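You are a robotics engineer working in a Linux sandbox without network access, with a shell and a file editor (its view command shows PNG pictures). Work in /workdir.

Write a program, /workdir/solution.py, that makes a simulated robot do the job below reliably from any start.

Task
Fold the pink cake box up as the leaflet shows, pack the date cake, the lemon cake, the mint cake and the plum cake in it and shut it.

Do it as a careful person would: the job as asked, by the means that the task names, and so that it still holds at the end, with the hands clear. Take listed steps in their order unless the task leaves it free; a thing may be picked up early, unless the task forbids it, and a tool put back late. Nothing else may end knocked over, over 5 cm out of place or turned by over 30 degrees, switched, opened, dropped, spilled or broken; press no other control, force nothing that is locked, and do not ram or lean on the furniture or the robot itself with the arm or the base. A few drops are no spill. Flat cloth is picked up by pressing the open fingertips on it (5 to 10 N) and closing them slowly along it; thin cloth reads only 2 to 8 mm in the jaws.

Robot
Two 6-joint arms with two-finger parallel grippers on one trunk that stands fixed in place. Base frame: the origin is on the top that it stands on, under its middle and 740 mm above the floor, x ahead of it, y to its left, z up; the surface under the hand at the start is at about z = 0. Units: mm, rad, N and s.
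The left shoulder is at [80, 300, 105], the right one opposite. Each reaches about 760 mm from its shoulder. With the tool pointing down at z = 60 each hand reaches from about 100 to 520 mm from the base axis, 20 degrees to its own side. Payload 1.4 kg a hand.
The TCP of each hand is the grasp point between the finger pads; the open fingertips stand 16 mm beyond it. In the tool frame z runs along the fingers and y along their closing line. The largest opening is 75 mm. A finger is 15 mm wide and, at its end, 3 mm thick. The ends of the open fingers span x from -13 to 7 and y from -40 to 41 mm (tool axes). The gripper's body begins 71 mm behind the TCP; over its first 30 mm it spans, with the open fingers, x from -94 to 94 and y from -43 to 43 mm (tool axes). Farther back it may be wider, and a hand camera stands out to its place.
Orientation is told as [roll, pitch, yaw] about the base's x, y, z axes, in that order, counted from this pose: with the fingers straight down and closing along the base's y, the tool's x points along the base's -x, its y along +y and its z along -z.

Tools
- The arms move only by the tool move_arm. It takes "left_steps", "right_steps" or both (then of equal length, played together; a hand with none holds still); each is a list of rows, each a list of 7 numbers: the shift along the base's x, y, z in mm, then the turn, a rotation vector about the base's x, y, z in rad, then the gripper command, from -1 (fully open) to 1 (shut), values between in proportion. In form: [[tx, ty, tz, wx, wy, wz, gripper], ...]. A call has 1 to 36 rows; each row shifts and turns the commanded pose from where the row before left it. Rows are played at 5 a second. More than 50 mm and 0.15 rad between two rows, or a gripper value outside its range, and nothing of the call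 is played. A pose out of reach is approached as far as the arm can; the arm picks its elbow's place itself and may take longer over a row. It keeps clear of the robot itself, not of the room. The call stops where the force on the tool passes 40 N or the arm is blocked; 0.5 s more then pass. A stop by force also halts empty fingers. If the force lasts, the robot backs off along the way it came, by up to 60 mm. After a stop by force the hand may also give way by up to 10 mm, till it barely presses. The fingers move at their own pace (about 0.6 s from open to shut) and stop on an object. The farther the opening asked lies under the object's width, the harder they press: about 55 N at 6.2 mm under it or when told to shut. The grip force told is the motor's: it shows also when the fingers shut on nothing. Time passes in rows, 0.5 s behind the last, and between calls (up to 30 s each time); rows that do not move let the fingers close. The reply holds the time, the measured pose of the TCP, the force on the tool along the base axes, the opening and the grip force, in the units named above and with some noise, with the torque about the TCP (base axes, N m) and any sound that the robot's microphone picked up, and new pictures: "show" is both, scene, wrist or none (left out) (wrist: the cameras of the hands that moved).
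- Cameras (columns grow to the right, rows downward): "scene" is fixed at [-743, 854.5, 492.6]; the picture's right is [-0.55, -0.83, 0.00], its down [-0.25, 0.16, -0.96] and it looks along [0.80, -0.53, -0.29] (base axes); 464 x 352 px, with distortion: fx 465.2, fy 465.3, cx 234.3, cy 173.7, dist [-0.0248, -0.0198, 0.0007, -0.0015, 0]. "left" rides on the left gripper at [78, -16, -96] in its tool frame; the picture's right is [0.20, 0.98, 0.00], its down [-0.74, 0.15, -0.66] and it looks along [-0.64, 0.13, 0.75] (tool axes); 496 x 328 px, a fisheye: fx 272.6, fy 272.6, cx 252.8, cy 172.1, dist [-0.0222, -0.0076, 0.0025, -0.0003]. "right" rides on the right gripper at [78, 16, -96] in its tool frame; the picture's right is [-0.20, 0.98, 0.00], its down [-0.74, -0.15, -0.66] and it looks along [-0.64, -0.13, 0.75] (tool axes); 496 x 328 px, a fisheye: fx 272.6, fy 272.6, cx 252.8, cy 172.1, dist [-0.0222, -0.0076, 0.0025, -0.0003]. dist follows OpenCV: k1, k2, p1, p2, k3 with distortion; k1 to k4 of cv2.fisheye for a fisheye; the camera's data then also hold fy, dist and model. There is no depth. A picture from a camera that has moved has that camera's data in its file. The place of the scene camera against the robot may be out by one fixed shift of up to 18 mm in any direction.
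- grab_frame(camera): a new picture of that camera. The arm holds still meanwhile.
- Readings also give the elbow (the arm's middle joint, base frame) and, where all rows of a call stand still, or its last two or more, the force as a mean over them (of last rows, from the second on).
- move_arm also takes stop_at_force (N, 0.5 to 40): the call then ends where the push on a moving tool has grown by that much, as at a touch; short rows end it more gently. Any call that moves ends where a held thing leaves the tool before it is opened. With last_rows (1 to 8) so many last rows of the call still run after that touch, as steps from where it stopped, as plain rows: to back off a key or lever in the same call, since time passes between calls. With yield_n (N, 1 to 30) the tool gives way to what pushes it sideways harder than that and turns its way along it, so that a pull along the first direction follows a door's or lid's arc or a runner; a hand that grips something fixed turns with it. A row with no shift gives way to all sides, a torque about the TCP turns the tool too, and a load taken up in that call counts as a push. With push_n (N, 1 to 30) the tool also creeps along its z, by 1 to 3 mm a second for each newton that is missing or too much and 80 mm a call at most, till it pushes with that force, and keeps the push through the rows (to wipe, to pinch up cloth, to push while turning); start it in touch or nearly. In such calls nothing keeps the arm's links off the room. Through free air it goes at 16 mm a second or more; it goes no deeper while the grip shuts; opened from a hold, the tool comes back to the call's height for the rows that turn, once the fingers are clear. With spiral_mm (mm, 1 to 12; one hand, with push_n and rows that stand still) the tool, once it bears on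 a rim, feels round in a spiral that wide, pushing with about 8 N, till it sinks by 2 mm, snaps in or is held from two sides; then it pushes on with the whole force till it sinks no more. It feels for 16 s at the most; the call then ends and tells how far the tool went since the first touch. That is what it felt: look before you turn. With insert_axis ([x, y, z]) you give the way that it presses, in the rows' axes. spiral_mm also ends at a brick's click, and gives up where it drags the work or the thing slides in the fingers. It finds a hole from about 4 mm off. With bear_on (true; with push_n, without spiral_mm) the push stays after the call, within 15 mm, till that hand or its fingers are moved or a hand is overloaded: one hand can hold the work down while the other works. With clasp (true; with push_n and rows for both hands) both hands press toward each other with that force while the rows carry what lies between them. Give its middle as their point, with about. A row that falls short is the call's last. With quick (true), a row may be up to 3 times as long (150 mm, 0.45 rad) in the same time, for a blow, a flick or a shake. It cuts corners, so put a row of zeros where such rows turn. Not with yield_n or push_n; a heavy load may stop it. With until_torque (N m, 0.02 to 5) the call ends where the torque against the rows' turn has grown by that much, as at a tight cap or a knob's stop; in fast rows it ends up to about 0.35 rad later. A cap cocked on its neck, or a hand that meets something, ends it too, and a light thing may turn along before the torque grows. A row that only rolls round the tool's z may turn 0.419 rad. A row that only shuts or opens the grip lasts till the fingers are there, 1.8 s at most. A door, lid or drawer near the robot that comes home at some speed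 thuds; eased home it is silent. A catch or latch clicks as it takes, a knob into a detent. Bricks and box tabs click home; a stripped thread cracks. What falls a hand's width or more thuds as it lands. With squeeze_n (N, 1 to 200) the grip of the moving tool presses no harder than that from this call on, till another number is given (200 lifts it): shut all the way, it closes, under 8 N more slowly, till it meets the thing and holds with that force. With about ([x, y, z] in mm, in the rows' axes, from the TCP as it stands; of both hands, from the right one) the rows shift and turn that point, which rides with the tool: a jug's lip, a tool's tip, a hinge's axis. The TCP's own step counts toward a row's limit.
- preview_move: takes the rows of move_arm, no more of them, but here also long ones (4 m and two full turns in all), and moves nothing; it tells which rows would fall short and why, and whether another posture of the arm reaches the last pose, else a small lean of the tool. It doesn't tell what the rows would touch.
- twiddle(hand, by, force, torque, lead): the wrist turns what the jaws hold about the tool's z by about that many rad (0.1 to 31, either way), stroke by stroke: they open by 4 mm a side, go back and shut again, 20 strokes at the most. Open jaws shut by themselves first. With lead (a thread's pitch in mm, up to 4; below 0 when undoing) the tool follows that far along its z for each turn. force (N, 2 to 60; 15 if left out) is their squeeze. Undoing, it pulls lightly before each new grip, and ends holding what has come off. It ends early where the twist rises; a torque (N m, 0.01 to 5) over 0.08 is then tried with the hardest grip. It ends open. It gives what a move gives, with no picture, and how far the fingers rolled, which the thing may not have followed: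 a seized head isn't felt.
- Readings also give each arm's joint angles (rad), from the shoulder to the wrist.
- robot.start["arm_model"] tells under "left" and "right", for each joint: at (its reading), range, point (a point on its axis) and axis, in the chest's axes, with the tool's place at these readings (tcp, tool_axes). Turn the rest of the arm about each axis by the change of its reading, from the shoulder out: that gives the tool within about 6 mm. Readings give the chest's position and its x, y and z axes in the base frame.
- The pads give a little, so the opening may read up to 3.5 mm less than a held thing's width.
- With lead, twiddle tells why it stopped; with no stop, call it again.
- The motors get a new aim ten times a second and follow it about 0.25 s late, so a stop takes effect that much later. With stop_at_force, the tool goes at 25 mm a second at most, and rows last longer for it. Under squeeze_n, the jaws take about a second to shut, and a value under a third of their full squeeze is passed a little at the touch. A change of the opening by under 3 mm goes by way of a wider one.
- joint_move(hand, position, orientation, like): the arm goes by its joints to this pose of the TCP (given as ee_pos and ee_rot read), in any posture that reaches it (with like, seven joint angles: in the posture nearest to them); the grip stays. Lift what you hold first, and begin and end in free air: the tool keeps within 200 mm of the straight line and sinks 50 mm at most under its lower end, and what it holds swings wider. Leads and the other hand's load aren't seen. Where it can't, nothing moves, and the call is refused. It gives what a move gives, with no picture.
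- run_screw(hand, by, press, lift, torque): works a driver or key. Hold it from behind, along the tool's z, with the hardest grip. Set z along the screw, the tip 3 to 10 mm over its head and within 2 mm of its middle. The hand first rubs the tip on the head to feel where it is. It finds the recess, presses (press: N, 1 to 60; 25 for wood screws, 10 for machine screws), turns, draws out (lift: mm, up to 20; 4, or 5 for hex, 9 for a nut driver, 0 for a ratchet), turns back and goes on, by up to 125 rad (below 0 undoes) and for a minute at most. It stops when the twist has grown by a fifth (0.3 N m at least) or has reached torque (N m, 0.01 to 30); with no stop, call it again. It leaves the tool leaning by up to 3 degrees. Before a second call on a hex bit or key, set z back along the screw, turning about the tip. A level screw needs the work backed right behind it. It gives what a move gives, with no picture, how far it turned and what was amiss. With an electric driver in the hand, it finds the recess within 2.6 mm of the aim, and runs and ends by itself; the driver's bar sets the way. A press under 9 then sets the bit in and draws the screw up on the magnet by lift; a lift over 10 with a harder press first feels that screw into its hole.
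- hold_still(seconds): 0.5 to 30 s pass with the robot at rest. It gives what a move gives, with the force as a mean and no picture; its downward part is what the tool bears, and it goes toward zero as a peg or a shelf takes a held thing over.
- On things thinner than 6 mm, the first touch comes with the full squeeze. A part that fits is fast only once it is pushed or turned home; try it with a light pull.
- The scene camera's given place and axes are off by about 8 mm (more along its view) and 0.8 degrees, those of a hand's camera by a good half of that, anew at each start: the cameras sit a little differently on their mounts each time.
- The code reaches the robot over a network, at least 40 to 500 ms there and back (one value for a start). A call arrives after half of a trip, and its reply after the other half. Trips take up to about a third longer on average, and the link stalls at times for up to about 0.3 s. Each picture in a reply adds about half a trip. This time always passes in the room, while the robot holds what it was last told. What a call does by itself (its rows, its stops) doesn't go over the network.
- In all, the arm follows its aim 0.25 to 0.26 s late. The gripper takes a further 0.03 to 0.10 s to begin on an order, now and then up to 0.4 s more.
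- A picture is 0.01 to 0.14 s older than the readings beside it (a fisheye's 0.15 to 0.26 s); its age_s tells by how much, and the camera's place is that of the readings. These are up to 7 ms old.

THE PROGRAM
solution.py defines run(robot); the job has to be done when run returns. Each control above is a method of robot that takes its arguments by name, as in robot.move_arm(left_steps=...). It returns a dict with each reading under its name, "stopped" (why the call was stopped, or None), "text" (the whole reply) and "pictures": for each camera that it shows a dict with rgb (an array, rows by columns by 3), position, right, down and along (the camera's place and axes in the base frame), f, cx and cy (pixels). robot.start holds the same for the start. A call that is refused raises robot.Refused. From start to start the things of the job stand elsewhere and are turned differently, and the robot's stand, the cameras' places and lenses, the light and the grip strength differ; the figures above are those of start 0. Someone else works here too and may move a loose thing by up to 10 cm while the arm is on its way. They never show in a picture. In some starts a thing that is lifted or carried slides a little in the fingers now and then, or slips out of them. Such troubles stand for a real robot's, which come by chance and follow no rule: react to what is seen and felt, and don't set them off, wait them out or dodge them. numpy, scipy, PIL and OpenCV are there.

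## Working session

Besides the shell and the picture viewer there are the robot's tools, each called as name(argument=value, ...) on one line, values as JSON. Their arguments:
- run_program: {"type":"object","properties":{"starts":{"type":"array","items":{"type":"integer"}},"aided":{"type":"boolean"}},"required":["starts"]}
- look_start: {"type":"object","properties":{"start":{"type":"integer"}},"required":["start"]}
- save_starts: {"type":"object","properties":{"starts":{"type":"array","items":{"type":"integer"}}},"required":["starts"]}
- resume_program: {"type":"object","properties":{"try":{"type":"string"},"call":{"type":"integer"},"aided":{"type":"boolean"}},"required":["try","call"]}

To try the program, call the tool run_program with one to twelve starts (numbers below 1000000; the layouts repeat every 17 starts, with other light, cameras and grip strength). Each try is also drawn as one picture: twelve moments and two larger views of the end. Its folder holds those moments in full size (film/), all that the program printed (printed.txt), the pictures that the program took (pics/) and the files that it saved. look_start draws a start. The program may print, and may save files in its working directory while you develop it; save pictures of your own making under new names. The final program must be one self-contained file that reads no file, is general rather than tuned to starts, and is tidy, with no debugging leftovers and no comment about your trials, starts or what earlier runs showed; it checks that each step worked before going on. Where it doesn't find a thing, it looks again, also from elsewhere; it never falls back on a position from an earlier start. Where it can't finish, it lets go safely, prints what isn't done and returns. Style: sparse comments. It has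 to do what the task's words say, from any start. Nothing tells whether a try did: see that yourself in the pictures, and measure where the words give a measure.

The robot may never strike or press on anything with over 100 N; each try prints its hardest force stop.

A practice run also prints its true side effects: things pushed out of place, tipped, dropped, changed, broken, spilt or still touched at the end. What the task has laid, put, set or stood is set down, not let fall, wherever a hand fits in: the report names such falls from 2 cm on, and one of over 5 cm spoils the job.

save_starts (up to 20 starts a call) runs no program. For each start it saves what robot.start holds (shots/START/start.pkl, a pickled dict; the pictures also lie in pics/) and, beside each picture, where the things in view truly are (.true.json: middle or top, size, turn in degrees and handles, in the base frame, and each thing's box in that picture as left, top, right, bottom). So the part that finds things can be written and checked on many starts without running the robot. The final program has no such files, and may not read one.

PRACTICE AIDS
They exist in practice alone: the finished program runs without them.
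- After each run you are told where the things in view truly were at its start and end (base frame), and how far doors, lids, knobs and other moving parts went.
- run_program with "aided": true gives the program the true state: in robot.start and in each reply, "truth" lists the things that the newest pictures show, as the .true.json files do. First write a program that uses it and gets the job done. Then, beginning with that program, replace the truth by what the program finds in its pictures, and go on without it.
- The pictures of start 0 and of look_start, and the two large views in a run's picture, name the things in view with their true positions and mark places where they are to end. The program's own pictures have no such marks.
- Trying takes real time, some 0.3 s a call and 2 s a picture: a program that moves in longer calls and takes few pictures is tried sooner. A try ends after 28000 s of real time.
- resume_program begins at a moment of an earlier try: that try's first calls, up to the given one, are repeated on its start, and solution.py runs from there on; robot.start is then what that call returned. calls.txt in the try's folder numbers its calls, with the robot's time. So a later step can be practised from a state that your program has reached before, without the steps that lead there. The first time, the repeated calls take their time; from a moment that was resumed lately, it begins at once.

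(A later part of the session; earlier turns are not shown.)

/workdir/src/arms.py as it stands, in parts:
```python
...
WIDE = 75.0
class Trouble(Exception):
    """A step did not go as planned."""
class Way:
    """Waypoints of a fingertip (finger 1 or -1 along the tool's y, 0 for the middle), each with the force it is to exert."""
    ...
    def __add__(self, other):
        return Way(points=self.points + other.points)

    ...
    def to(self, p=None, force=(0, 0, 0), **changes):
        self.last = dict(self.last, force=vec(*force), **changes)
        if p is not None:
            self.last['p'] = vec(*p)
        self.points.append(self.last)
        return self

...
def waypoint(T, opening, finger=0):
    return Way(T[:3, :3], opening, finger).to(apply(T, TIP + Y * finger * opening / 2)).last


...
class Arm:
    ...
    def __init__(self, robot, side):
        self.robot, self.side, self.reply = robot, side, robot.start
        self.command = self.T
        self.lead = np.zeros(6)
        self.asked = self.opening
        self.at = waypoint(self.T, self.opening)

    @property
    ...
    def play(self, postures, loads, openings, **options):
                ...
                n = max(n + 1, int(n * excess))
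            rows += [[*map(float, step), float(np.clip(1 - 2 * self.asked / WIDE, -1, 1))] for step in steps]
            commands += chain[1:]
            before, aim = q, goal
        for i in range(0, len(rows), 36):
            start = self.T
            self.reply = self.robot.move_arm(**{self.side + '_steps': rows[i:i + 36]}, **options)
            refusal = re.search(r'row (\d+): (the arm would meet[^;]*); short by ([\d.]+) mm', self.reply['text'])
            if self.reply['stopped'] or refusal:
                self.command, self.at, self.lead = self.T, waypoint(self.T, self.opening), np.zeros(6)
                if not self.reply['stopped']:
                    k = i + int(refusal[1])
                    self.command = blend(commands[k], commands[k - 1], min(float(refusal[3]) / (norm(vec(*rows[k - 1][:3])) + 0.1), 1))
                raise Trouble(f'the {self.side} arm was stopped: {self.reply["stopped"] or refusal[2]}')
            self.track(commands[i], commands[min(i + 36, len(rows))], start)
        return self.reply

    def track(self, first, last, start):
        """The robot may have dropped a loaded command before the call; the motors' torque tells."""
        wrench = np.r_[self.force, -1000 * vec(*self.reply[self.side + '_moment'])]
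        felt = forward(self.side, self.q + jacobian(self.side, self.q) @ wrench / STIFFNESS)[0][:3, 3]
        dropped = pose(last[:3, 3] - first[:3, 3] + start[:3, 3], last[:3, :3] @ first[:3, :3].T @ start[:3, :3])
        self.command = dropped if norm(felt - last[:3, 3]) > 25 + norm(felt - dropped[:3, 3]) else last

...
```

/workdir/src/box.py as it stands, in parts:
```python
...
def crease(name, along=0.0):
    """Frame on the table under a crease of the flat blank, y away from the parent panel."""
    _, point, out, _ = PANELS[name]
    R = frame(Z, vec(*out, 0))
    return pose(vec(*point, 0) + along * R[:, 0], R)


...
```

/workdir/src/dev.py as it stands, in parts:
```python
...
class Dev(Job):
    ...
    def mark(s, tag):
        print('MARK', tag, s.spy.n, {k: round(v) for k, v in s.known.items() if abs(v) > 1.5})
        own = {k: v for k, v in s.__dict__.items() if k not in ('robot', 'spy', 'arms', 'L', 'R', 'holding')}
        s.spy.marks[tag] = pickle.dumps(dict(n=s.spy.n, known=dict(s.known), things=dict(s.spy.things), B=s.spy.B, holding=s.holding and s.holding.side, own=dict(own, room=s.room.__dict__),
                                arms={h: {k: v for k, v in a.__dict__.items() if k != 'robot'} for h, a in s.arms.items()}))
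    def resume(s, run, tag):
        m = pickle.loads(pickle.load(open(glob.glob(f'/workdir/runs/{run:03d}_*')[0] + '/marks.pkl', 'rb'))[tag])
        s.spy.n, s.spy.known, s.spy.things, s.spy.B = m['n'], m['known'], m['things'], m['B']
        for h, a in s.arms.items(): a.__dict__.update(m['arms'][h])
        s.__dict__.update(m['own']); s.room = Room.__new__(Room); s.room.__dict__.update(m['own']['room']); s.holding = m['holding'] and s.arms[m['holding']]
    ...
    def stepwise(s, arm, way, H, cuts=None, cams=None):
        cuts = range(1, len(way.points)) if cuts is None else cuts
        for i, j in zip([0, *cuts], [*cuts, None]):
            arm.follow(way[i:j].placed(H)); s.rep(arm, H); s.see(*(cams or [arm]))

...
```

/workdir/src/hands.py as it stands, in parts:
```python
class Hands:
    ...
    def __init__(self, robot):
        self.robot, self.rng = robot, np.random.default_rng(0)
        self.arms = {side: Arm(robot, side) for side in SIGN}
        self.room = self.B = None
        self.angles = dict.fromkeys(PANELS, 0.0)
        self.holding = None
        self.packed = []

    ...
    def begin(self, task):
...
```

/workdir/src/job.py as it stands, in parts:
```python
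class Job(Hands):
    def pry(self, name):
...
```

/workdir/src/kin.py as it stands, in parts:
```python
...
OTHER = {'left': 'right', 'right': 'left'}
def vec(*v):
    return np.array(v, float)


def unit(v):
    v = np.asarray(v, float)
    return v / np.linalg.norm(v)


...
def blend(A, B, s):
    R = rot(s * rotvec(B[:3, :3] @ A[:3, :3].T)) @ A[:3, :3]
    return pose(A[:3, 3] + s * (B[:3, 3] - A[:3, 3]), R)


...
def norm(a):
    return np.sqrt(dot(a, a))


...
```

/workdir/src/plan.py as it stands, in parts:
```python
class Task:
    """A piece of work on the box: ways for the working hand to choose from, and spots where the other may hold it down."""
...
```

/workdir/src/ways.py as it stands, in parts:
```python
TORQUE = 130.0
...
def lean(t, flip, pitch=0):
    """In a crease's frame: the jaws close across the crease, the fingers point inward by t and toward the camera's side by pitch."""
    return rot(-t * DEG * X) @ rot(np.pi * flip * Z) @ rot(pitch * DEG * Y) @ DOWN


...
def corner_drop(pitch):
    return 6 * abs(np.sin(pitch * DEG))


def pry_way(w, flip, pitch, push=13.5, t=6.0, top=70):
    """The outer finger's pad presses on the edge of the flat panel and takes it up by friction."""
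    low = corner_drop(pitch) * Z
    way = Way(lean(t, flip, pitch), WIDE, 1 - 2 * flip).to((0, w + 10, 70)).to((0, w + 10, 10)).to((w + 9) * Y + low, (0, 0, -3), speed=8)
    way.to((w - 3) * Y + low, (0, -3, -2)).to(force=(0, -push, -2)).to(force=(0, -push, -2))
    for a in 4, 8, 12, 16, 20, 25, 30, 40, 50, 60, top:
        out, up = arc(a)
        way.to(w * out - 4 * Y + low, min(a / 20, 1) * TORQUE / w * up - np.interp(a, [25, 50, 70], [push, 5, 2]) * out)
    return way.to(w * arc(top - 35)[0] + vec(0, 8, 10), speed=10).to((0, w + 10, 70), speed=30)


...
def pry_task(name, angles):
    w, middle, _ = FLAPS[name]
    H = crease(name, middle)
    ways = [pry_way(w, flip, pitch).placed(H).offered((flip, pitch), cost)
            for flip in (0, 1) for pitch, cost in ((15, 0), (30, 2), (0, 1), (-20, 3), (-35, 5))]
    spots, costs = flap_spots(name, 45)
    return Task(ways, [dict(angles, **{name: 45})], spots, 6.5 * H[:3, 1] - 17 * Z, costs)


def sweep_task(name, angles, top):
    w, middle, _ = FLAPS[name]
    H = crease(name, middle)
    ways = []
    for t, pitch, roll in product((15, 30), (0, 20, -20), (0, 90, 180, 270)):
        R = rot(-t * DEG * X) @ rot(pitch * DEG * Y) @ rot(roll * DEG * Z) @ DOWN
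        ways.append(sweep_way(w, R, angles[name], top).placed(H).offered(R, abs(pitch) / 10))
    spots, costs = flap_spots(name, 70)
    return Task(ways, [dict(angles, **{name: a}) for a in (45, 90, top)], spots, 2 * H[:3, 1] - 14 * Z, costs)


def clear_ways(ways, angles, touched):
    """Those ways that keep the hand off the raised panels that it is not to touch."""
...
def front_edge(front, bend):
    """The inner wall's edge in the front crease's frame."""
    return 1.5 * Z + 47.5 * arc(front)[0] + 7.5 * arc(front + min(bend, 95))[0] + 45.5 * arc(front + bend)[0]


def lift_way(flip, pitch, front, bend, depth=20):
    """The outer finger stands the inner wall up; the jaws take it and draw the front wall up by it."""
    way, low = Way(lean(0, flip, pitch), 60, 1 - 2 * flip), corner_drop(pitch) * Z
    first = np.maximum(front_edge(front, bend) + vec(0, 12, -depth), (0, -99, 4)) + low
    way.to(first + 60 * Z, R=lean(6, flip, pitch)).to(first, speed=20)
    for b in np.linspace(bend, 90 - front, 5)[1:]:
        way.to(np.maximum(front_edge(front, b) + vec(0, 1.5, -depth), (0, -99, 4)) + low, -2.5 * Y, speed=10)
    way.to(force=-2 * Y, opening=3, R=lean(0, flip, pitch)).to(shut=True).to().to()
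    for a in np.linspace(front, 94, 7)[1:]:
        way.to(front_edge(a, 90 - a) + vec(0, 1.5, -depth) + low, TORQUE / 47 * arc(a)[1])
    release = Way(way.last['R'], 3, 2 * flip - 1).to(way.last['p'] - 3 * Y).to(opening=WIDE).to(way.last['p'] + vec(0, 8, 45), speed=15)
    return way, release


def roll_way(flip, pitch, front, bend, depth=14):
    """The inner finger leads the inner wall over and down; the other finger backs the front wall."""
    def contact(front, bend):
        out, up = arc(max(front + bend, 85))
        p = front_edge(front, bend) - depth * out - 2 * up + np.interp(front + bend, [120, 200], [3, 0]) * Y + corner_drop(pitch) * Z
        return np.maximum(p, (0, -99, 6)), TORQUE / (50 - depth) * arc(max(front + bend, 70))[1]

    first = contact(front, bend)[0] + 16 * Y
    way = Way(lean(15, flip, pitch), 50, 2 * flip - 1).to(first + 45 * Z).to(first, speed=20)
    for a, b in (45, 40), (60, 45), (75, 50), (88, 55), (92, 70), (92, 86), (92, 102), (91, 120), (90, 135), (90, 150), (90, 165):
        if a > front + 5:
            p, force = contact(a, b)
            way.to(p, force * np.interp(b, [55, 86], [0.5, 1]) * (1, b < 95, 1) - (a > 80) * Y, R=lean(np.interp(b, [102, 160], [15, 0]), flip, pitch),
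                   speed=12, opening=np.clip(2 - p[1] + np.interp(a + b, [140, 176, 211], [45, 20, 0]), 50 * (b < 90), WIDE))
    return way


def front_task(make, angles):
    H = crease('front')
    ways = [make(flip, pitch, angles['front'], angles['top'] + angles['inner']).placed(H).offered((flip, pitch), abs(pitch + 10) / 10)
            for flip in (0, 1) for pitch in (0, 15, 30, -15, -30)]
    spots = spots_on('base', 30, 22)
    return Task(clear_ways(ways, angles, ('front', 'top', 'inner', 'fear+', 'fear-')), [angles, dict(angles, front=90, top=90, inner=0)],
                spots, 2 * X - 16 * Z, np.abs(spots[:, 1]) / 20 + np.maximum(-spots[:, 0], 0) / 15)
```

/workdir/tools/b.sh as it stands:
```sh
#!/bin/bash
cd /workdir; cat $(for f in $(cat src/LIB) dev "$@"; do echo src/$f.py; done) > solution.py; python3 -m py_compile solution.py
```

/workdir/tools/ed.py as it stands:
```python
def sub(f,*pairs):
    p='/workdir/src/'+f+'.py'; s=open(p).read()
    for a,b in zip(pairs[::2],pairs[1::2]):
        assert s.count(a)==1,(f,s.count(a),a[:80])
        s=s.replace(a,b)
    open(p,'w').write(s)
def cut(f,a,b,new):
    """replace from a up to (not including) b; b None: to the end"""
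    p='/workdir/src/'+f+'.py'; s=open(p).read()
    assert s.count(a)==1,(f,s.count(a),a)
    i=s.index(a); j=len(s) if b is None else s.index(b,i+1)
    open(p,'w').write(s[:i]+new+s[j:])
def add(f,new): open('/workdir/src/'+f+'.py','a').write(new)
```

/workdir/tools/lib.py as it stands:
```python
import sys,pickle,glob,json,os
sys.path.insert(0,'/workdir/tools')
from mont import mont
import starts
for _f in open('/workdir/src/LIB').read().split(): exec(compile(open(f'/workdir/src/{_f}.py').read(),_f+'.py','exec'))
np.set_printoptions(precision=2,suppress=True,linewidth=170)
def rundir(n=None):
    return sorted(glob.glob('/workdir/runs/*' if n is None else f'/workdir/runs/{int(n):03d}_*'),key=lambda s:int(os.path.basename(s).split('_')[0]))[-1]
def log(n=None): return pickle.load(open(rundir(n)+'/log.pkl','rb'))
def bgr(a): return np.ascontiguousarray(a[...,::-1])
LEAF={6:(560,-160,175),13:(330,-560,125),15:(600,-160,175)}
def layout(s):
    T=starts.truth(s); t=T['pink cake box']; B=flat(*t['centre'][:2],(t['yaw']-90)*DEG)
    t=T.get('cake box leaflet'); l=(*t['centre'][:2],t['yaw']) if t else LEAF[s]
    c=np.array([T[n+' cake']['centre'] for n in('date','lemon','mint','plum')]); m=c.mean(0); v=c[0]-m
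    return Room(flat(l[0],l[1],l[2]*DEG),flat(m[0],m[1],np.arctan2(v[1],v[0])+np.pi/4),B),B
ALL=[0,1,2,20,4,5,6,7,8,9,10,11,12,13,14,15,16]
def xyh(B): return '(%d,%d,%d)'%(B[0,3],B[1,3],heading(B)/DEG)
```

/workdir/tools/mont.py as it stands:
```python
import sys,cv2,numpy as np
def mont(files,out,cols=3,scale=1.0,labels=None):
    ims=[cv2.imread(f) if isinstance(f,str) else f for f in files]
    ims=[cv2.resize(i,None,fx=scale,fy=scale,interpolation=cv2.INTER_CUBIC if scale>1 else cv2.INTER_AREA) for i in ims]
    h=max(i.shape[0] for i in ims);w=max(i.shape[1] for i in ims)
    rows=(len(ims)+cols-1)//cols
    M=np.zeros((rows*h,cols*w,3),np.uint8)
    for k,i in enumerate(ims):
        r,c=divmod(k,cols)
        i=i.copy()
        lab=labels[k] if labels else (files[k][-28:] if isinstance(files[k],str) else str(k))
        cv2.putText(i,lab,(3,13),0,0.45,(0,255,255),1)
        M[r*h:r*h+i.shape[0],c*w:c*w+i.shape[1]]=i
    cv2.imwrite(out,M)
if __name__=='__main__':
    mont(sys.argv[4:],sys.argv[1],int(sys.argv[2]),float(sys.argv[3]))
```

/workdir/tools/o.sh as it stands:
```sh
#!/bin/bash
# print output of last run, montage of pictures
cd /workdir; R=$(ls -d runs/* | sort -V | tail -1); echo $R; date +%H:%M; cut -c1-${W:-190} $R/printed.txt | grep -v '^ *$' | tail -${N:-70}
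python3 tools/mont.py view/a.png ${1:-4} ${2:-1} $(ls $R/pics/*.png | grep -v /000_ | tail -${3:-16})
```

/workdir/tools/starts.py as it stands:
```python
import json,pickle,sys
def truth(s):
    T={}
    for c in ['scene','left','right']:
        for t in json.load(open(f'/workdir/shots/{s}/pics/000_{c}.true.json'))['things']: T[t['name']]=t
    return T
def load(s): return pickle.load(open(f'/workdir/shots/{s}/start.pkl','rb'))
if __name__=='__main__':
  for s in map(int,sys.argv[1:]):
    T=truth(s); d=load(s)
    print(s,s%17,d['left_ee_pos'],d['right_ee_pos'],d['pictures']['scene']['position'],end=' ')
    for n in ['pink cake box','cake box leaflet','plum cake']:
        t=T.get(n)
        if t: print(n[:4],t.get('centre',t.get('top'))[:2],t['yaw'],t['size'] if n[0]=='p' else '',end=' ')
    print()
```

resume_program(try="039_start1", call=43, aided=true)

```text
start 1: the program ran to its end; ended at 314 s after 61 calls; force stops 0; side effects: cake box is still touched; picture: runs/042_start1/film.png
truly, at the start (base frame, mm): pink cake box middle [316.0, 192.0, 2.0], turned 103.0 degrees; date cake middle [674.0, 112.0, 20.0], turned 104.0 degrees; pink cake box inside top [314.0, 192.0, 3.0], turned 103.0 degrees; lemon cake middle [659.0, 201.0, 20.0], turned 100.0 degrees; mint cake middle [570.0, 185.0, 20.0], turned 104.0 degrees; plum cake middle [585.0, 97.0, 20.0], turned 92.0 degrees; pink cake box right front ear middle [402.0, 320.0, 2.0], turned to -0.0 degrees (shut 90.0, open 0.0); pink cake box front wall middle [424.0, 217.0, 2.0], turned to -0.0 degrees (shut 90.0, open 0.0); pink cake box wall top middle [451.0, 223.0, 2.0], turned to -0.0 degrees (shut 90.0, open 0.0); pink cake box inner wall middle [477.0, 230.0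, 2.0], turned to 0.0 degrees (shut 90.0, open 0.0); pink cake box right side middle [292.0, 295.0, 2.0], turned to 0.0 degrees (shut 90.0, open 0.0); pink cake box left front ear middle [449.0, 115.0, 2.0], turned to -0.0 degrees (shut 90.0, open 0.0); pink cake box right back ear middle [185.0, 270.0, 2.0], turned to 0.0 degrees (shut 90.0, open 0.0); pink cake box left side middle [340.0, 89.0, 2.0], turned to 0.0 degrees (shut 90.0, open 0.0); cake box leaflet middle [601.0, -169.0, 133.0], turned 166.0 degrees; pink cake box back wall middle [208.0, 167.0, 2.0], turned to -0.0 degrees (shut 90.0, open 0.0)
truly, at the end (base frame, mm): pink cake box middle [317.0, 96.0, 2.0], turned 100.0 degrees; date cake middle [674.0, 112.0, 20.0], turned 104.0 degrees; pink cake box inside top [315.0, 96.0, 3.0], turned 100.0 degrees; lemon cake middle [659.0, 201.0, 20.0], turned 100.0 degrees; mint cake middle [570.0, 185.0, 20.0], turned 104.0 degrees; plum cake middle [585.0, 97.0, 20.0], turned 92.0 degrees; pink cake box right side middle [301.0, 186.0, 24.0], turned to 65.9 degrees (shut 90.0, open 0.0); pink cake box left back ear middle [245.0, 14.0, 35.0], turned to 84.7 degrees (shut 90.0, open 0.0); pink cake box right front ear middle [393.0, 176.0, 35.0], turned to 80.0 degrees (shut 90.0, open 0.0); pink cake box right back ear middle [220.0, 147.0, 34.0], turned to 82.6 degrees (shut 90.0, open 0.0); pink cake box back wall middle [208.0, 77.0, 2.0], turned to 0.1 degrees (shut 90.0, open 0.0); pink cake box front wall middle [426.0, 116.0, 2.0], turned to 0.1 degrees (shut 90.0, open 0.0); pink cake box left side middle [333.0, 5.0, 23.0], turned to 62.7 degrees (shut 90.0, open 0.0); pink cake box left lid wing middle [118.0, -36.0, 2.0], turned to 0.1 degrees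 (shut 90.0, open 0.0); pink cake box wall top middle [453.0, 120.0, 2.0], turned to 0.1 degrees (shut 90.0, open 0.0); pink cake box lid middle [104.0, 59.0, 2.0], turned to -0.1 degrees (shut 90.0, open 0.0)
truly, parts that move: pink cake box right front ear turns from 90 (shut) to 0 (open) degrees: -0 at the start, -0 to 155.5 on the way, 80 at the end; pink cake box front wall turns from 90 (shut) to 0 (open) degrees: -0 at the start, -0 to 0.2 on the way, 0.1 at the end; pink cake box wall top turns from 90 (shut) to 0 (open) degrees: -0 at the start, -0 to 0.1 on the way, 0.1 at the end; pink cake box inner wall turns from 90 (shut) to 0 (open) degrees: 0 at the start, 0 to 0 on the way, -0 at the end; pink cake box right side turns from 90 (shut) to 0 (open) degrees: 0 at the start, 0 to 73.3 on the way, 65.9 at the end; pink cake box left front ear turns from 90 (shut) to 0 (open) degrees: -0 at the start, -0.1 to 136.1 on the way, 73.5 at the end; pink cake box right back ear turns from 90 (shut) to 0 (open) degrees: 0 at the start, -0.6 to 157.4 on the way, 82.6 at the end; pink cake box left side turns from 90 (shut) to 0 (open) degrees: 0 at the start, 0 to 132.6 on the way, 62.7 at the end
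```

```bash
cd /workdir && N=100 W=170 tools/o.sh 3 0.8 15
```

```text
runs/042_start1
23:50
   #0 truth box (288,151,12), side-:60, side+:73
plan (288,151,12) right (array([ 0. , -0.3, -1. ]), array([ 1., -0.,  0.])) 25 hold [-30.2 -21.8   3. ] [ 0.3 -0.3 -0.9]
   #49 truth box (288,150,12)
   #52 truth box (288,150,13), side-:133
   #54 truth side-:77
MARK sides 54 {'side+': 73, 'side-': 77}
plan (288,150,13) left (array([-0. , -0.1, -1. ]), array([-0.7, -0.7,  0.1])) 25 hold [-56.5   0.    3. ] [ 0.1  0.2 -1. ]
   #60 truth box (289,149,13)
   #62 truth fear+:156, side+:54
   #64 truth fear+:81, side+:61
MARK fear+ 64 {'fear+': 81, 'side+': 61, 'side-': 77}
slide (242,154,15) left None 27 
   #69 truth box (254,153,14)
plan (254,153,14) right (array([-0. ,  0.4, -0.9]), array([-0.7,  0.7,  0.3])) 18 hold [-56.5 -25.8   3. ] [ 0.1 -0.2 -1. ]
   #75 truth fear-:136, side-:50
   #77 truth fear-:74, side-:62
MARK fear- 77 {'fear+': 81, 'side+': 61, 'fear-': 74, 'side-': 62}
slide (321,97,14) left None 29 
   #82 truth box (305,108,11), fear-:74
slide (317,94,10) left None 26 
   #85 truth box (317,96,10)
plan (317,96,10) left (array([ 0.3, -0.1, -1. ]), array([-1. ,  0. , -0.3])) 22 hold [ 33.9 -51.5   3. ] [ 0.2  0.2 -1. ]
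   #92 truth bear+:157, side+:70
   #94 truth bear+:83, side+:66
MARK bear+ 94 {'fear+': 80, 'side+': 66, 'fear-': 74, 'bear+': 83, 'side-': 62}
plan (317,96,10) right (array([ 0.2,  0.4, -0.9]), array([-0.6, -0.6, -0.4])) 25 hold [11.3 51.5  3. ] [ 0.2 -0.1 -1. ]
   #102 truth bear-:160, side-:61
   #104 truth bear-:85, side-:63
MARK bear- 104 {'fear+': 80, 'side+': 66, 'fear-': 74, 'bear+': 83, 'side-': 63, 'bear-': 85}
```

```bash
cd /workdir && cat > src/t1.py <<'E'

def main(d):
    d.resume(42, 'bear-')
    d.pry('inner'); d.mark('inner')
    state = lambda: (d.angles['front'], d.angles['top'] + d.angles['inner'])
    arm, style = d.begin(front_task(lambda *a: Way.__add__(*lift_way(*a)), d.angles)); d.mark('lift')
    H = d.B @ crease('front')
    a, b = lift_way(*style, *state())
    d.stepwise(arm, a, H, [2, 6, 10, 13]); d.spy.hold_still(seconds=5)
    d.stepwise(arm, b, H, [2]); d.mark('lifted')
    arm, style = d.begin(front_task(roll_way, d.angles)); d.mark('roll')
    H = d.B @ crease('front')
    way = roll_way(*style, *state()).to(opening=10, p=(0, -9, 16)).to(shut=True)
    n = len(way.points)
    d.stepwise(arm, way, H, range(n - 9, n))
    d.mark('rolled')
E
tools/b.sh t1
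```

```text
(no output)
```

resume_program(try="042_start1", call=104, aided=true)

```text
start 1: the program ran to its end; ended at 352 s after 13 calls; force stops 1, the hardest at 40 N; side effects: cake box is still touched; picture: runs/043_start1/film.png
truly, at the start (base frame, mm): pink cake box middle [316.0, 192.0, 2.0], turned 103.0 degrees; date cake middle [674.0, 112.0, 20.0], turned 104.0 degrees; pink cake box inside top [314.0, 192.0, 3.0], turned 103.0 degrees; lemon cake middle [659.0, 201.0, 20.0], turned 100.0 degrees; mint cake middle [570.0, 185.0, 20.0], turned 104.0 degrees; plum cake middle [585.0, 97.0, 20.0], turned 92.0 degrees; pink cake box right front ear middle [402.0, 320.0, 2.0], turned to -0.0 degrees (shut 90.0, open 0.0); pink cake box front wall middle [424.0, 217.0, 2.0], turned to -0.0 degrees (shut 90.0, open 0.0); pink cake box wall top middle [451.0, 223.0, 2.0], turned to -0.0 degrees (shut 90.0, open 0.0); pink cake box inner wall middle [477.0, 230.0, 2.0], turned to 0.0 degrees (shut 90.0, open 0.0); pink cake box right side middle [292.0, 295.0, 2.0], turned to 0.0 degrees (shut 90.0, open 0.0); pink cake box left front ear middle [449.0, 115.0, 2.0], turned to -0.0 degrees (shut 90.0, open 0.0); pink cake box right back ear middle [185.0, 270.0, 2.0], turned to 0.0 degrees (shut 90.0, open 0.0); pink cake box left side middle [340.0, 89.0, 2.0], turned to 0.0 degrees (shut 90.0, open 0.0); cake box leaflet middle [601.0, -169.0, 133.0], turned 166.0 degrees; pink cake box back wall middle [208.0, 167.0, 2.0], turned to -0.0 degrees (shut 90.0, open 0.0)
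truly, at the end (base frame, mm): pink cake box middle [322.0, 98.0, 2.0], turned 100.0 degrees; date cake middle [674.0, 112.0, 20.0], turned 104.0 degrees; pink cake box inside top [320.0, 98.0, 3.0], turned 100.0 degrees; lemon cake middle [659.0, 201.0, 20.0], turned 100.0 degrees; mint cake middle [570.0, 185.0, 20.0], turned 104.0 degrees; plum cake middle [585.0, 97.0, 20.0], turned 92.0 degrees; pink cake box inner wall middle [484.0, 127.0, 2.0], turned to -0.6 degrees (shut 90.0, open 0.0); pink cake box wall top middle [458.0, 123.0, 2.0], turned to -1.0 degrees (shut 90.0, open 0.0); pink cake box front wall middle [431.0, 118.0, 2.0], turned to 1.0 degrees (shut 90.0, open 0.0); pink cake box left side middle [338.0, 7.0, 23.0], turned to 62.7 degrees (shut 90.0, open 0.0); pink cake box right front ear middle [402.0, 179.0, 34.0], turned to 70.0 degrees (shut 90.0, open 0.0); pink cake box left front ear middle [424.0, 48.0, 36.0], turned to 73.5 degrees (shut 90.0, open 0.0); pink cake box left back ear middle [250.0, 15.0, 35.0], turned to 84.6 degrees (shut 90.0, open 0.0); pink cake box right side middle [306.0, 188.0, 24.0], turned to 67.0 degrees (shut 90.0, open 0.0); pink cake box back wall middle [213.0, 78.0, 2.0], turned to 0.0 degrees (shut 90.0, open 0.0); pink cake box right back ear middle [225.0, 148.0, 34.0], turned to 82.5 degrees (shut 90.0, open 0.0)
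truly, parts that move: pink cake box right front ear turns from 90 (shut) to 0 (open) degrees: -0 at the start, -0 to 155.5 on the way, 70 at the end; pink cake box front wall turns from 90 (shut) to 0 (open) degrees: -0 at the start, -0 to 1.1 on the way, 1 at the end; pink cake box wall top turns from 90 (shut) to 0 (open) degrees: -0 at the start, -1 to 0.1 on the way, -1 at the end; pink cake box inner wall turns from 90 (shut) to 0 (open) degrees: 0 at the start, -1 to 0 on the way, -0.6 at the end; pink cake box right side turns from 90 (shut) to 0 (open) degrees: 0 at the start, 0 to 73.3 on the way, 67 at the end; pink cake box left front ear turns from 90 (shut) to 0 (open) degrees: -0 at the start, -0.1 to 136.1 on the way, 73.5 at the end; pink cake box right back ear turns from 90 (shut) to 0 (open) degrees: 0 at the start, -0.6 to 157.4 on the way, 82.5 at the end; pink cake box left side turns from 90 (shut) to 0 (open) degrees: 0 at the start, 0 to 132.6 on the way, 62.7 at the end
```

```bash
cd /workdir && N=100 W=170 tools/o.sh 4 0.7 20
```

```text
runs/043_start1
23:53
   #0 truth box (317,96,10), side+:66, bear-:85, fear+:80, bear+:83, side-:63
plan (317,96,10) left (1, 30) 19 hold [10.1  0.   3. ] [ 0.3  0.4 -0.9]
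   #110 truth box (320,97,10)
   #112 truth box (321,97,10), top:-1, front:1, fear+:65
   #114 truth fear+:63
   #116 truth fear+:66
   #117 stopped in row 5 (left hand): the force on the tool passed its limit at 40 N (the readings are from after the stop); the commanded pose is now the measured one
Traceback (most recent call last):
  File "solution.py", line 1131, in run
    try: main(d)
         ~~~~^^^
  File "solution.py", line 1138, in main
    d.pry('inner'); d.mark('inner')
    ~~~~~^^^^^^^^^
  File "solution.py", line 1033, in pry
    arm.follow(pry_way(w, *style, push)[1:].placed(self.B @ crease(name, middle)))
    ~~~~~~~~~~^^^^^^^^^^^^^^^^^^^^^^^^^^^^^^^^^^^^^^^^^^^^^^^^^^^^^^^^^^^^^^^^^^^^
  File "solution.py", line 395, in follow
    return self.play(q, load, [0 if w['shut'] else w['opening'] for w in fine], **options)
           ~~~~~~~~~^^^^^^^^^^^^^^^^^^^^^^^^^^^^^^^^^^^^^^^^^^^^^^^^^^^^^^^^^^^^^^^^^^^^^^
  File "solution.py", line 433, in play
    raise Trouble(f'the {self.side} arm was stopped: {self.reply["stopped"] or refusal[2]}')
<run_path>.Trouble: the left arm was stopped: stopped in row 5 (left hand): the force on the tool passed its limit at 40 N (the readings are from after the stop); the com
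```

View /workdir/view/a.png

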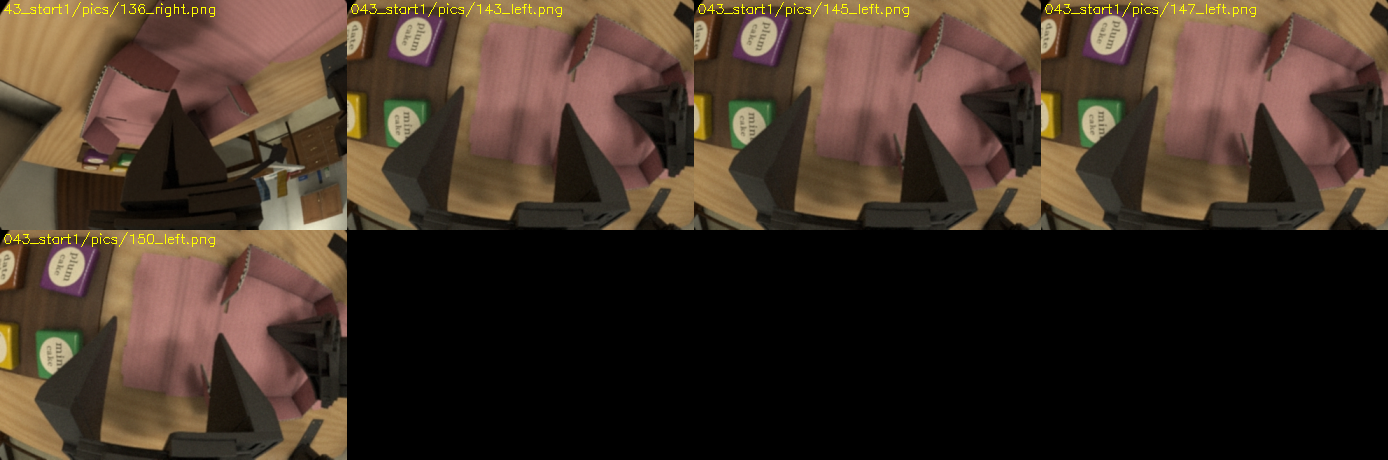

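```bash
cd /workdir && cat > /tmp/a.py <<'E'
exec(open('/workdir/tools/lib.py').read())
for r in log(43):
    if 'left_ee_pos' in r: print(r['n'],r['left_ee_pos'],r['left_ft_force'],r['left_joint angles'],r['right_ee_pos'],r['right_ft_force'])
E
python3 /tmp/a.py
```

```text
105 [312.7, 152.4, 78.1] [0.3, 0.5, -0.9] [0.529, 0.033, 0.0, 1.967, 0.895, 1.571, 0.0] [217.9, 28.8, 93.9] [0.3, -0.4, -0.8]
106 [288.9, 252.8, 104.0] [1.2, -0.3, 0.9] [0.204, -0.14, 0.0, 2.023, 1.084, 1.574, 0.007] [217.9, 28.9, 94.1] [-0.3, -0.4, -2.1]
107 [288.1, 253.9, 104.3] [1.0, -0.8, 0.5] [0.201, -0.141, 0.0, 2.023, 1.086, 1.574, 0.007] [325.4, 90.1, 76.2] [-0.4, 0.0, -0.2]
108 [288.0, 254.0, 104.2] [1.2, 0.0, 0.2] [0.201, -0.141, 0.0, 2.025, 1.086, 1.574, 0.007] [325.0, 86.4, 19.7] [-8.2, -1.0, 20.5]
109 [476.3, 129.4, 91.1] [-3.9, 0.7, -0.5] [0.12, 0.548, 0.0, 1.438, 1.087, 1.045, 1.906] [325.5, 86.5, 19.7] [-8.0, -1.5, 19.1]
111 [476.8, 132.1, 88.6] [-2.4, -1.0, -1.1] [0.112, 0.555, 0.0, 1.44, 1.087, 1.037, 1.901] [325.9, 86.3, 19.8] [-7.4, -0.4, 19.9]
113 [479.2, 133.5, 88.3] [-4.3, -0.5, -0.1] [0.11, 0.56, 0.0, 1.428, 1.093, 1.045, 1.901] [326.2, 86.2, 19.8] [-7.9, -0.8, 19.0]
115 [478.2, 131.4, 88.9] [-3.0, 0.4, -1.2] [0.113, 0.555, 0.0, 1.436, 1.084, 1.038, 1.909] [326.4, 86.3, 19.7] [-7.7, -1.3, 20.4]
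117 [474.3, 131.0, 23.9] [0.1, -0.6, 0.8] [0.117, 0.628, 0.0, 1.585, 0.88, 1.04, 1.904] [328.9, 89.2, 24.5] [-0.1, 0.1, 0.9]
```

```bash
cd /workdir && cat > /tmp/e.py <<'E'
exec(open('tools/ed.py').read())
cut('arms',"            if self.reply['stopped'] or refusal:","            self.track(",'''            self.other.reply = self.reply
            if self.reply['stopped']:
                self.forget()
                self.other.forget()
                raise Trouble(f'the {self.side} arm was {self.reply["stopped"]}')
            if refusal:
                k = i + int(refusal[1])
                self.forget()
                self.command = blend(commands[k], commands[k - 1], min(float(refusal[3]) / (norm(vec(*rows[k - 1][:3])) + 0.1), 1))
                raise Trouble(f'on the {self.side}, {refusal[2]}')
''')
sub('arms',"""        self.command = self.T
        self.lead = np.zeros(6)
        self.asked = self.opening
        self.at = waypoint(self.T, self.opening)
""","""        self.other, self.asked = None, self.opening
        self.forget()

    def forget(self):
        self.command, self.at, self.lead = self.T, waypoint(self.T, self.opening), np.zeros(6)
""")
sub('hands',"        self.room = self.B = None\n","        for side, arm in self.arms.items():\n            arm.other = self.arms[OTHER[side]]\n        self.room = self.B = None\n")
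sub('dev',"if k != 'robot'}","if k not in ('robot', 'other')}")
sub('ways',"t=6.0, top=70","t=7.0, top=70","Way(lean(t, flip, pitch), WIDE, 1 - 2 * flip).to((0, w + 10, 70)).to((0, w + 10, 10)).to((w + 9) * Y + low, (0, 0, -3), speed=8)\n    way.to((w - 3) * Y + low, (0, -3, -2))",
"Way(lean(t, flip, pitch), 60, 1 - 2 * flip).to((0, w + 10, 70)).to((0, w + 10, 20)).to((w + 9) * Y + low, (0, 0, -3), speed=6)\n    way.to((w - 3) * Y + low, (0, -3, -2), speed=8)",
"    return Task(ways, [dict(angles, **{name: 45})]","    return Task(clear_ways(ways, angles, (name, 'top')), [dict(angles, **{name: 45})]",
"    return Task(ways, [dict(angles, **{name: a}) for","    return Task(clear_ways(ways, angles, (name, 'fear' + name[-1], 'bear' + name[-1]) if 'side' in name else (name,)), [dict(angles, **{name: a}) for")
E
python3 /tmp/e.py; tools/b.sh t1
```

```text
(no output)
```

resume_program(try="042_start1", call=104, aided=true)

```text
start 1: the program ran to its end; ended at 471 s after 73 calls; force stops 0; side effects: cake box is still touched; picture: runs/044_start1/film.png
truly, at the start (base frame, mm): pink cake box middle [316.0, 192.0, 2.0], turned 103.0 degrees; date cake middle [674.0, 112.0, 20.0], turned 104.0 degrees; pink cake box inside top [314.0, 192.0, 3.0], turned 103.0 degrees; lemon cake middle [659.0, 201.0, 20.0], turned 100.0 degrees; mint cake middle [570.0, 185.0, 20.0], turned 104.0 degrees; plum cake middle [585.0, 97.0, 20.0], turned 92.0 degrees; pink cake box right front ear middle [402.0, 320.0, 2.0], turned to -0.0 degrees (shut 90.0, open 0.0); pink cake box front wall middle [424.0, 217.0, 2.0], turned to -0.0 degrees (shut 90.0, open 0.0); pink cake box wall top middle [451.0, 223.0, 2.0], turned to -0.0 degrees (shut 90.0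, open 0.0); pink cake box inner wall middle [477.0, 230.0, 2.0], turned to 0.0 degrees (shut 90.0, open 0.0); pink cake box right side middle [292.0, 295.0, 2.0], turned to 0.0 degrees (shut 90.0, open 0.0); pink cake box left front ear middle [449.0, 115.0, 2.0], turned to -0.0 degrees (shut 90.0, open 0.0); pink cake box right back ear middle [185.0, 270.0, 2.0], turned to 0.0 degrees (shut 90.0, open 0.0); pink cake box left side middle [340.0, 89.0, 2.0], turned to 0.0 degrees (shut 90.0, open 0.0); cake box leaflet middle [601.0, -169.0, 133.0], turned 166.0 degrees; pink cake box back wall middle [208.0, 167.0, 2.0], turned to -0.0 degrees (shut 90.0, open 0.0)
truly, at the end (base frame, mm): pink cake box middle [252.0, 179.0, 2.0], turned 119.0 degrees; date cake middle [674.0, 112.0, 20.0], turned 104.0 degrees; pink cake box inside top [251.0, 179.0, 3.0], turned 119.0 degrees; lemon cake middle [659.0, 201.0, 20.0], turned 100.0 degrees; mint cake middle [570.0, 185.0, 20.0], turned 104.0 degrees; plum cake middle [585.0, 97.0, 20.0], turned 92.0 degrees; pink cake box front wall middle [349.0, 233.0, 2.0], turned to 0.0 degrees (shut 90.0, open 0.0); pink cake box left side middle [296.0, 98.0, 23.0], turned to 63.0 degrees (shut 90.0, open 0.0); pink cake box right front ear middle [298.0, 279.0, 35.0], turned to 79.7 degrees (shut 90.0, open 0.0); pink cake box wall top middle [373.0, 246.0, 2.0], turned to 0.4 degrees (shut 90.0, open 0.0); pink cake box left front ear middle [365.0, 164.0, 36.0], turned to 73.0 degrees (shut 90.0, open 0.0); pink cake box inner wall middle [397.0, 259.0, 2.0], turned to -0.5 degrees (shut 90.0, open 0.0); pink cake box left back ear middle [209.0, 78.0, 35.0], turned to 83.8 degrees (shut 90.0, open 0.0); pink cake box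 right side middle [208.0, 260.0, 24.0], turned to 65.9 degrees (shut 90.0, open 0.0); pink cake box back wall middle [155.0, 126.0, 2.0], turned to 0.1 degrees (shut 90.0, open 0.0); pink cake box right back ear middle [144.0, 196.0, 34.0], turned to 81.8 degrees (shut 90.0, open 0.0)
truly, parts that move: pink cake box right front ear turns from 90 (shut) to 0 (open) degrees: -0 at the start, -0 to 80 on the way, 79.7 at the end; pink cake box front wall turns from 90 (shut) to 0 (open) degrees: -0 at the start, -0 to 14.5 on the way, 0 at the end; pink cake box wall top turns from 90 (shut) to 0 (open) degrees: -0 at the start, -0.4 to 14.7 on the way, 0.4 at the end; pink cake box inner wall turns from 90 (shut) to 0 (open) degrees: 0 at the start, -1.1 to 13.4 on the way, -0.5 at the end; pink cake box right side turns from 90 (shut) to 0 (open) degrees: 0 at the start, 0 to 65.9 on the way, 65.9 at the end; pink cake box left front ear turns from 90 (shut) to 0 (open) degrees: -0 at the start, -0 to 73.5 on the way, 73 at the end; pink cake box right back ear turns from 90 (shut) to 0 (open) degrees: 0 at the start, 0 to 82.6 on the way, 81.8 at the end; pink cake box left side turns from 90 (shut) to 0 (open) degrees: 0 at the start, 0 to 63 on the way, 63 at the end
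```

```bash
cd /workdir && N=100 W=170 tools/o.sh 4 0.7 20
```

```text
runs/044_start1
23:57
   #0 truth box (317,96,10), side+:66, bear-:85, fear+:80, bear+:83, side-:63
plan (317,96,10) left (1, 15) 11 hold [10.1  0.   3. ] [ 0.3  0.4 -0.9]
   #110 truth box (319,97,10)
   #112 truth box (320,97,10)
   #116 truth box (321,97,10)
MARK inner 118 {'fear+': 80, 'side+': 66, 'fear-': 74, 'bear+': 82, 'side-': 63, 'bear-': 85}
plan (321,97,10) left (0, -30) 23 hold [11.3 -0.   3. ] [ 0.3  0.4 -0.9]
   #123 truth box (322,98,10)
MARK lift 123 {'fear+': 80, 'side+': 66, 'fear-': 74, 'bear+': 82, 'side-': 63, 'bear-': 85}
   #124  tip [ -1.2 112.8   9.3] err [-1.2  0.3  2.3] F [-0.  1. -1.] o 59.6 g 0.1
   #126  tip [-1.3 82.9 51.6] err [-1.3 33.9 13.7] F [ 1. -8. -2.] o 60.1 g 3.5
   #127 truth inner:13, top:15, front:14
   #128  tip [-4.6 47.8 35.2] err [-4.6 -1.2 -2.6] F [-0.  2. -0.] o 0.0 g 45.9
   #129 truth top:-0, front:1, inner:-1
   #130  tip [-1.  20.2 73.7] err [ -1.  -13.6   1.4] F [-0. -3. -1.] o 0.0 g 45.8
   #132  tip [ -4.8 -24.3  79.9] err [ -4.8 -22.4  -5. ] F [-0. -3. -0.] o 0.0 g 46.1
   #133 truth box (323,98,10)
   #135  tip [-3.7 -3.9 84.6] err [-3.7  0.9 -0.3] F [0. 4. 2.] o 74.6 g 0.0
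   #137  tip [ -3.5   6.4 129.7] err [-3.5  0.2 -0.2] F [0. 3. 2.] o 74.6 g 0.1
MARK lifted 138 {'fear+': 80, 'side+': 66, 'fear-': 73, 'bear+': 82, 'side-': 63, 'bear-': 85}
slide (293,138,48) left None 29 
   #143 truth box (307,139,19), front:0
slide (273,177,39) left None 28 
   #146 truth box (278,162,24)
slide (264,179,36) left None 26 
   #149 truth box (267,176,27)
slide (251,181,32) left None 26 
   #152 truth box (252,179,29)
plan (252,179,29) left (0, -15) 11 hold [ 11.3 -25.8   3. ] [ 0.2  0.4 -0.9]
MARK roll 157 {'fear+': 80, 'side+': 66, 'fear-': 73, 'bear+': 82, 'side-': 63, 'bear-': 84}
   #158  tip [ -3.7 -38.9  74.5] err [ -3.7 -12.8  -1.1] F [-1. -1. -1.] o 71.0 g 0.0
   #160  tip [ -3.9 -47.8  60.7] err [ -3.9 -11.1  -3.8] F [-1. -2. -1.] o 71.0 g 0.1
   #162  tip [ -3.2 -44.4  46.7] err [-3.2 -4.7 -7.2] F [ 1. -0. -1.] o 60.9 g 0.1
   #164  tip [ -2.7 -44.8  37.7] err [-2.7 -4.9 -6.2] F [-1. -2.  0.] o 51.9 g 0.0
   #166  tip [ -4.5 -42.9  28.8] err [-4.5 -6.6 -6.4] F [-1. -1. -0.] o 38.0 g 0.0
   #168  tip [ -4.1 -39.2  23.7] err [-4.1 -8.  -5.3] F [-1. -3. -1.] o 32.9 g 0.1
   #170  tip [ -4.6 -34.3  18.9] err [-4.6 -9.4 -4.7] F [-1. -2. -1.] o 26.9 g 0.0
   #172  tip [ -3.5 -26.7  15.7] err [-3.5 -9.2 -4.3] F [-1. -1. -0.] o 19.9 g 0.0
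   #174  tip [-0.5 -7.2 13.2] err [-0.5  1.8 -2.8] F [ 0.  0. -0.] o 9.9 g 0.0
   #176  tip [-0.1 -4.5 14.1] err [-0.1  4.5 -1.9] F [ 0. -0.  1.] o 0.0 g 46.3
MARK rolled 177 {'fear+': 80, 'side+': 66, 'fear-': 73, 'bear+': 82, 'side-': 63, 'bear-': 84}
```

```bash
cd /workdir && cat > /tmp/e.py <<'E'
exec(open('tools/ed.py').read())
cut('ways','def lift_way(','def roll_way','''def lift_way(flip, pitch, push=6.0, t=7.0):
    """The outer finger's pad takes the inner wall's edge up and raises the front wall by it."""
    way, low = pry_way(100.5, flip, pitch, push, t)[:6], corner_drop(pitch) * Z
    for a, b in (3, 4), (6, 9), (9, 14), (13, 20), (19, 23), (26, 24), (35, 24), (45, 22), (60, 20), (75, 18), (88, 18):
        edge = front_edge(a, b) - 1.5 * Z
        out = unit(edge)
        way.to(edge - 3 * Y + low, min(a / 15, 1) * TORQUE / 98 * np.cross(X, out) - np.interp(a, [10, 35, 70], [push, 2.5, 1]) * out)
    return way.to(front_edge(55, 0) + vec(0, 10, 5), speed=10).to(front_edge(55, 0) + vec(0, 15, 45), speed=30)


''')
sub('ways',"make(flip, pitch, angles['front'], angles['top'] + angles['inner'])","make(flip, pitch)")
E
python3 /tmp/e.py; cat > src/t1.py <<'E'

def main(d):
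    d.resume(42, 'bear-')
    state = lambda: (d.angles['front'], d.angles['top'] + d.angles['inner'])
    arm, style = d.begin(front_task(lift_way, d.angles)); d.mark('lift')
    for push in 6, 8, 4:
        H = d.B @ crease('front')
        d.stepwise(arm, lift_way(*style, push), H, [6, 8, 10, 12, 14, 16, 17])
        if d.angles['front'] > 20: break
    else: return
    d.mark('lifted')
    arm, style = d.begin(front_task(lambda *a: roll_way(*a, *state()), d.angles)); d.mark('roll')
    H = d.B @ crease('front')
    way = roll_way(*style, *state()).to(opening=10, p=(0, -9, 16)).to(shut=True)
    n = len(way.points)
    d.stepwise(arm, way, H, range(n - 9, n))
    d.mark('rolled')
E
tools/b.sh t1
```

```text
(no output)
```

resume_program(try="042_start1", call=104, aided=true)

```text
start 1: the program ran to its end; ended at 432 s after 75 calls; force stops 0; side effects: cake box is still touched; cake box inner is still touched; picture: runs/045_start1/film.png
truly, at the start (base frame, mm): pink cake box middle [316.0, 192.0, 2.0], turned 103.0 degrees; date cake middle [674.0, 112.0, 20.0], turned 104.0 degrees; pink cake box inside top [314.0, 192.0, 3.0], turned 103.0 degrees; lemon cake middle [659.0, 201.0, 20.0], turned 100.0 degrees; mint cake middle [570.0, 185.0, 20.0], turned 104.0 degrees; plum cake middle [585.0, 97.0, 20.0], turned 92.0 degrees; pink cake box right front ear middle [402.0, 320.0, 2.0], turned to -0.0 degrees (shut 90.0, open 0.0); pink cake box front wall middle [424.0, 217.0, 2.0], turned to -0.0 degrees (shut 90.0, open 0.0); pink cake box wall top middle [451.0, 223.0, 2.0], turned to -0.0 degrees (shut 90.0, open 0.0); pink cake box inner wall middle [477.0, 230.0, 2.0], turned to 0.0 degrees (shut 90.0, open 0.0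); pink cake box right side middle [292.0, 295.0, 2.0], turned to 0.0 degrees (shut 90.0, open 0.0); pink cake box left front ear middle [449.0, 115.0, 2.0], turned to -0.0 degrees (shut 90.0, open 0.0); pink cake box right back ear middle [185.0, 270.0, 2.0], turned to 0.0 degrees (shut 90.0, open 0.0); pink cake box left side middle [340.0, 89.0, 2.0], turned to 0.0 degrees (shut 90.0, open 0.0); cake box leaflet middle [601.0, -169.0, 133.0], turned 166.0 degrees; pink cake box back wall middle [208.0, 167.0, 2.0], turned to -0.0 degrees (shut 90.0, open 0.0)
truly, at the end (base frame, mm): pink cake box middle [270.0, 99.0, 2.0], turned 104.0 degrees; date cake middle [674.0, 112.0, 20.0], turned 104.0 degrees; pink cake box inside top [268.0, 98.0, 3.0], turned 104.0 degrees; lemon cake middle [659.0, 201.0, 20.0], turned 100.0 degrees; mint cake middle [570.0, 185.0, 20.0], turned 104.0 degrees; plum cake middle [585.0, 97.0, 20.0], turned 92.0 degrees; pink cake box front wall middle [345.0, 118.0, 24.0], turned to 112.2 degrees (shut 90.0, open 0.0); pink cake box wall top middle [335.0, 115.0, 49.0], turned to 4.8 degrees (shut 90.0, open 0.0); pink cake box inner wall middle [321.0, 112.0, 72.0], turned to 3.9 degrees (shut 90.0, open 0.0); pink cake box left side middle [294.0, 4.0, 20.0], turned to 48.4 degrees (shut 90.0, open 0.0); pink cake box right front ear middle [311.0, 194.0, 34.0], turned to 132.9 degrees (shut 90.0, open 0.0); pink cake box left front ear middle [351.0, 35.0, 33.0], turned to 134.7 degrees (shut 90.0, open 0.0); pink cake box left back ear middle [205.0, 3.0, 37.0], turned to 84.1 degrees (shut 90.0, open 0.0); pink cake box right side middle [246.0, 194.0, 19.0], turned to 47.4 degrees (shut 90.0, open 0.0); pink cake box back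 wall middle [162.0, 72.0, 2.0], turned to 0.1 degrees (shut 90.0, open 0.0); pink cake box lid middle [60.0, 46.0, 2.0], turned to -0.1 degrees (shut 90.0, open 0.0)
truly, parts that move: pink cake box right front ear turns from 90 (shut) to 0 (open) degrees: -0 at the start, -0 to 160.2 on the way, 132.9 at the end; pink cake box front wall turns from 90 (shut) to 0 (open) degrees: -0 at the start, -0 to 125.8 on the way, 112.2 at the end; pink cake box wall top turns from 90 (shut) to 0 (open) degrees: -0 at the start, -0.2 to 13.6 on the way, 4.8 at the end; pink cake box inner wall turns from 90 (shut) to 0 (open) degrees: 0 at the start, -0.2 to 12.3 on the way, 3.9 at the end; pink cake box right side turns from 90 (shut) to 0 (open) degrees: 0 at the start, 0 to 65.9 on the way, 47.4 at the end; pink cake box left front ear turns from 90 (shut) to 0 (open) degrees: -0 at the start, -0 to 160.3 on the way, 134.7 at the end; pink cake box right back ear turns from 90 (shut) to 0 (open) degrees: 0 at the start, 0 to 82.6 on the way, 82 at the end; pink cake box left side turns from 90 (shut) to 0 (open) degrees: 0 at the start, 0 to 63.1 on the way, 48.4 at the end
```

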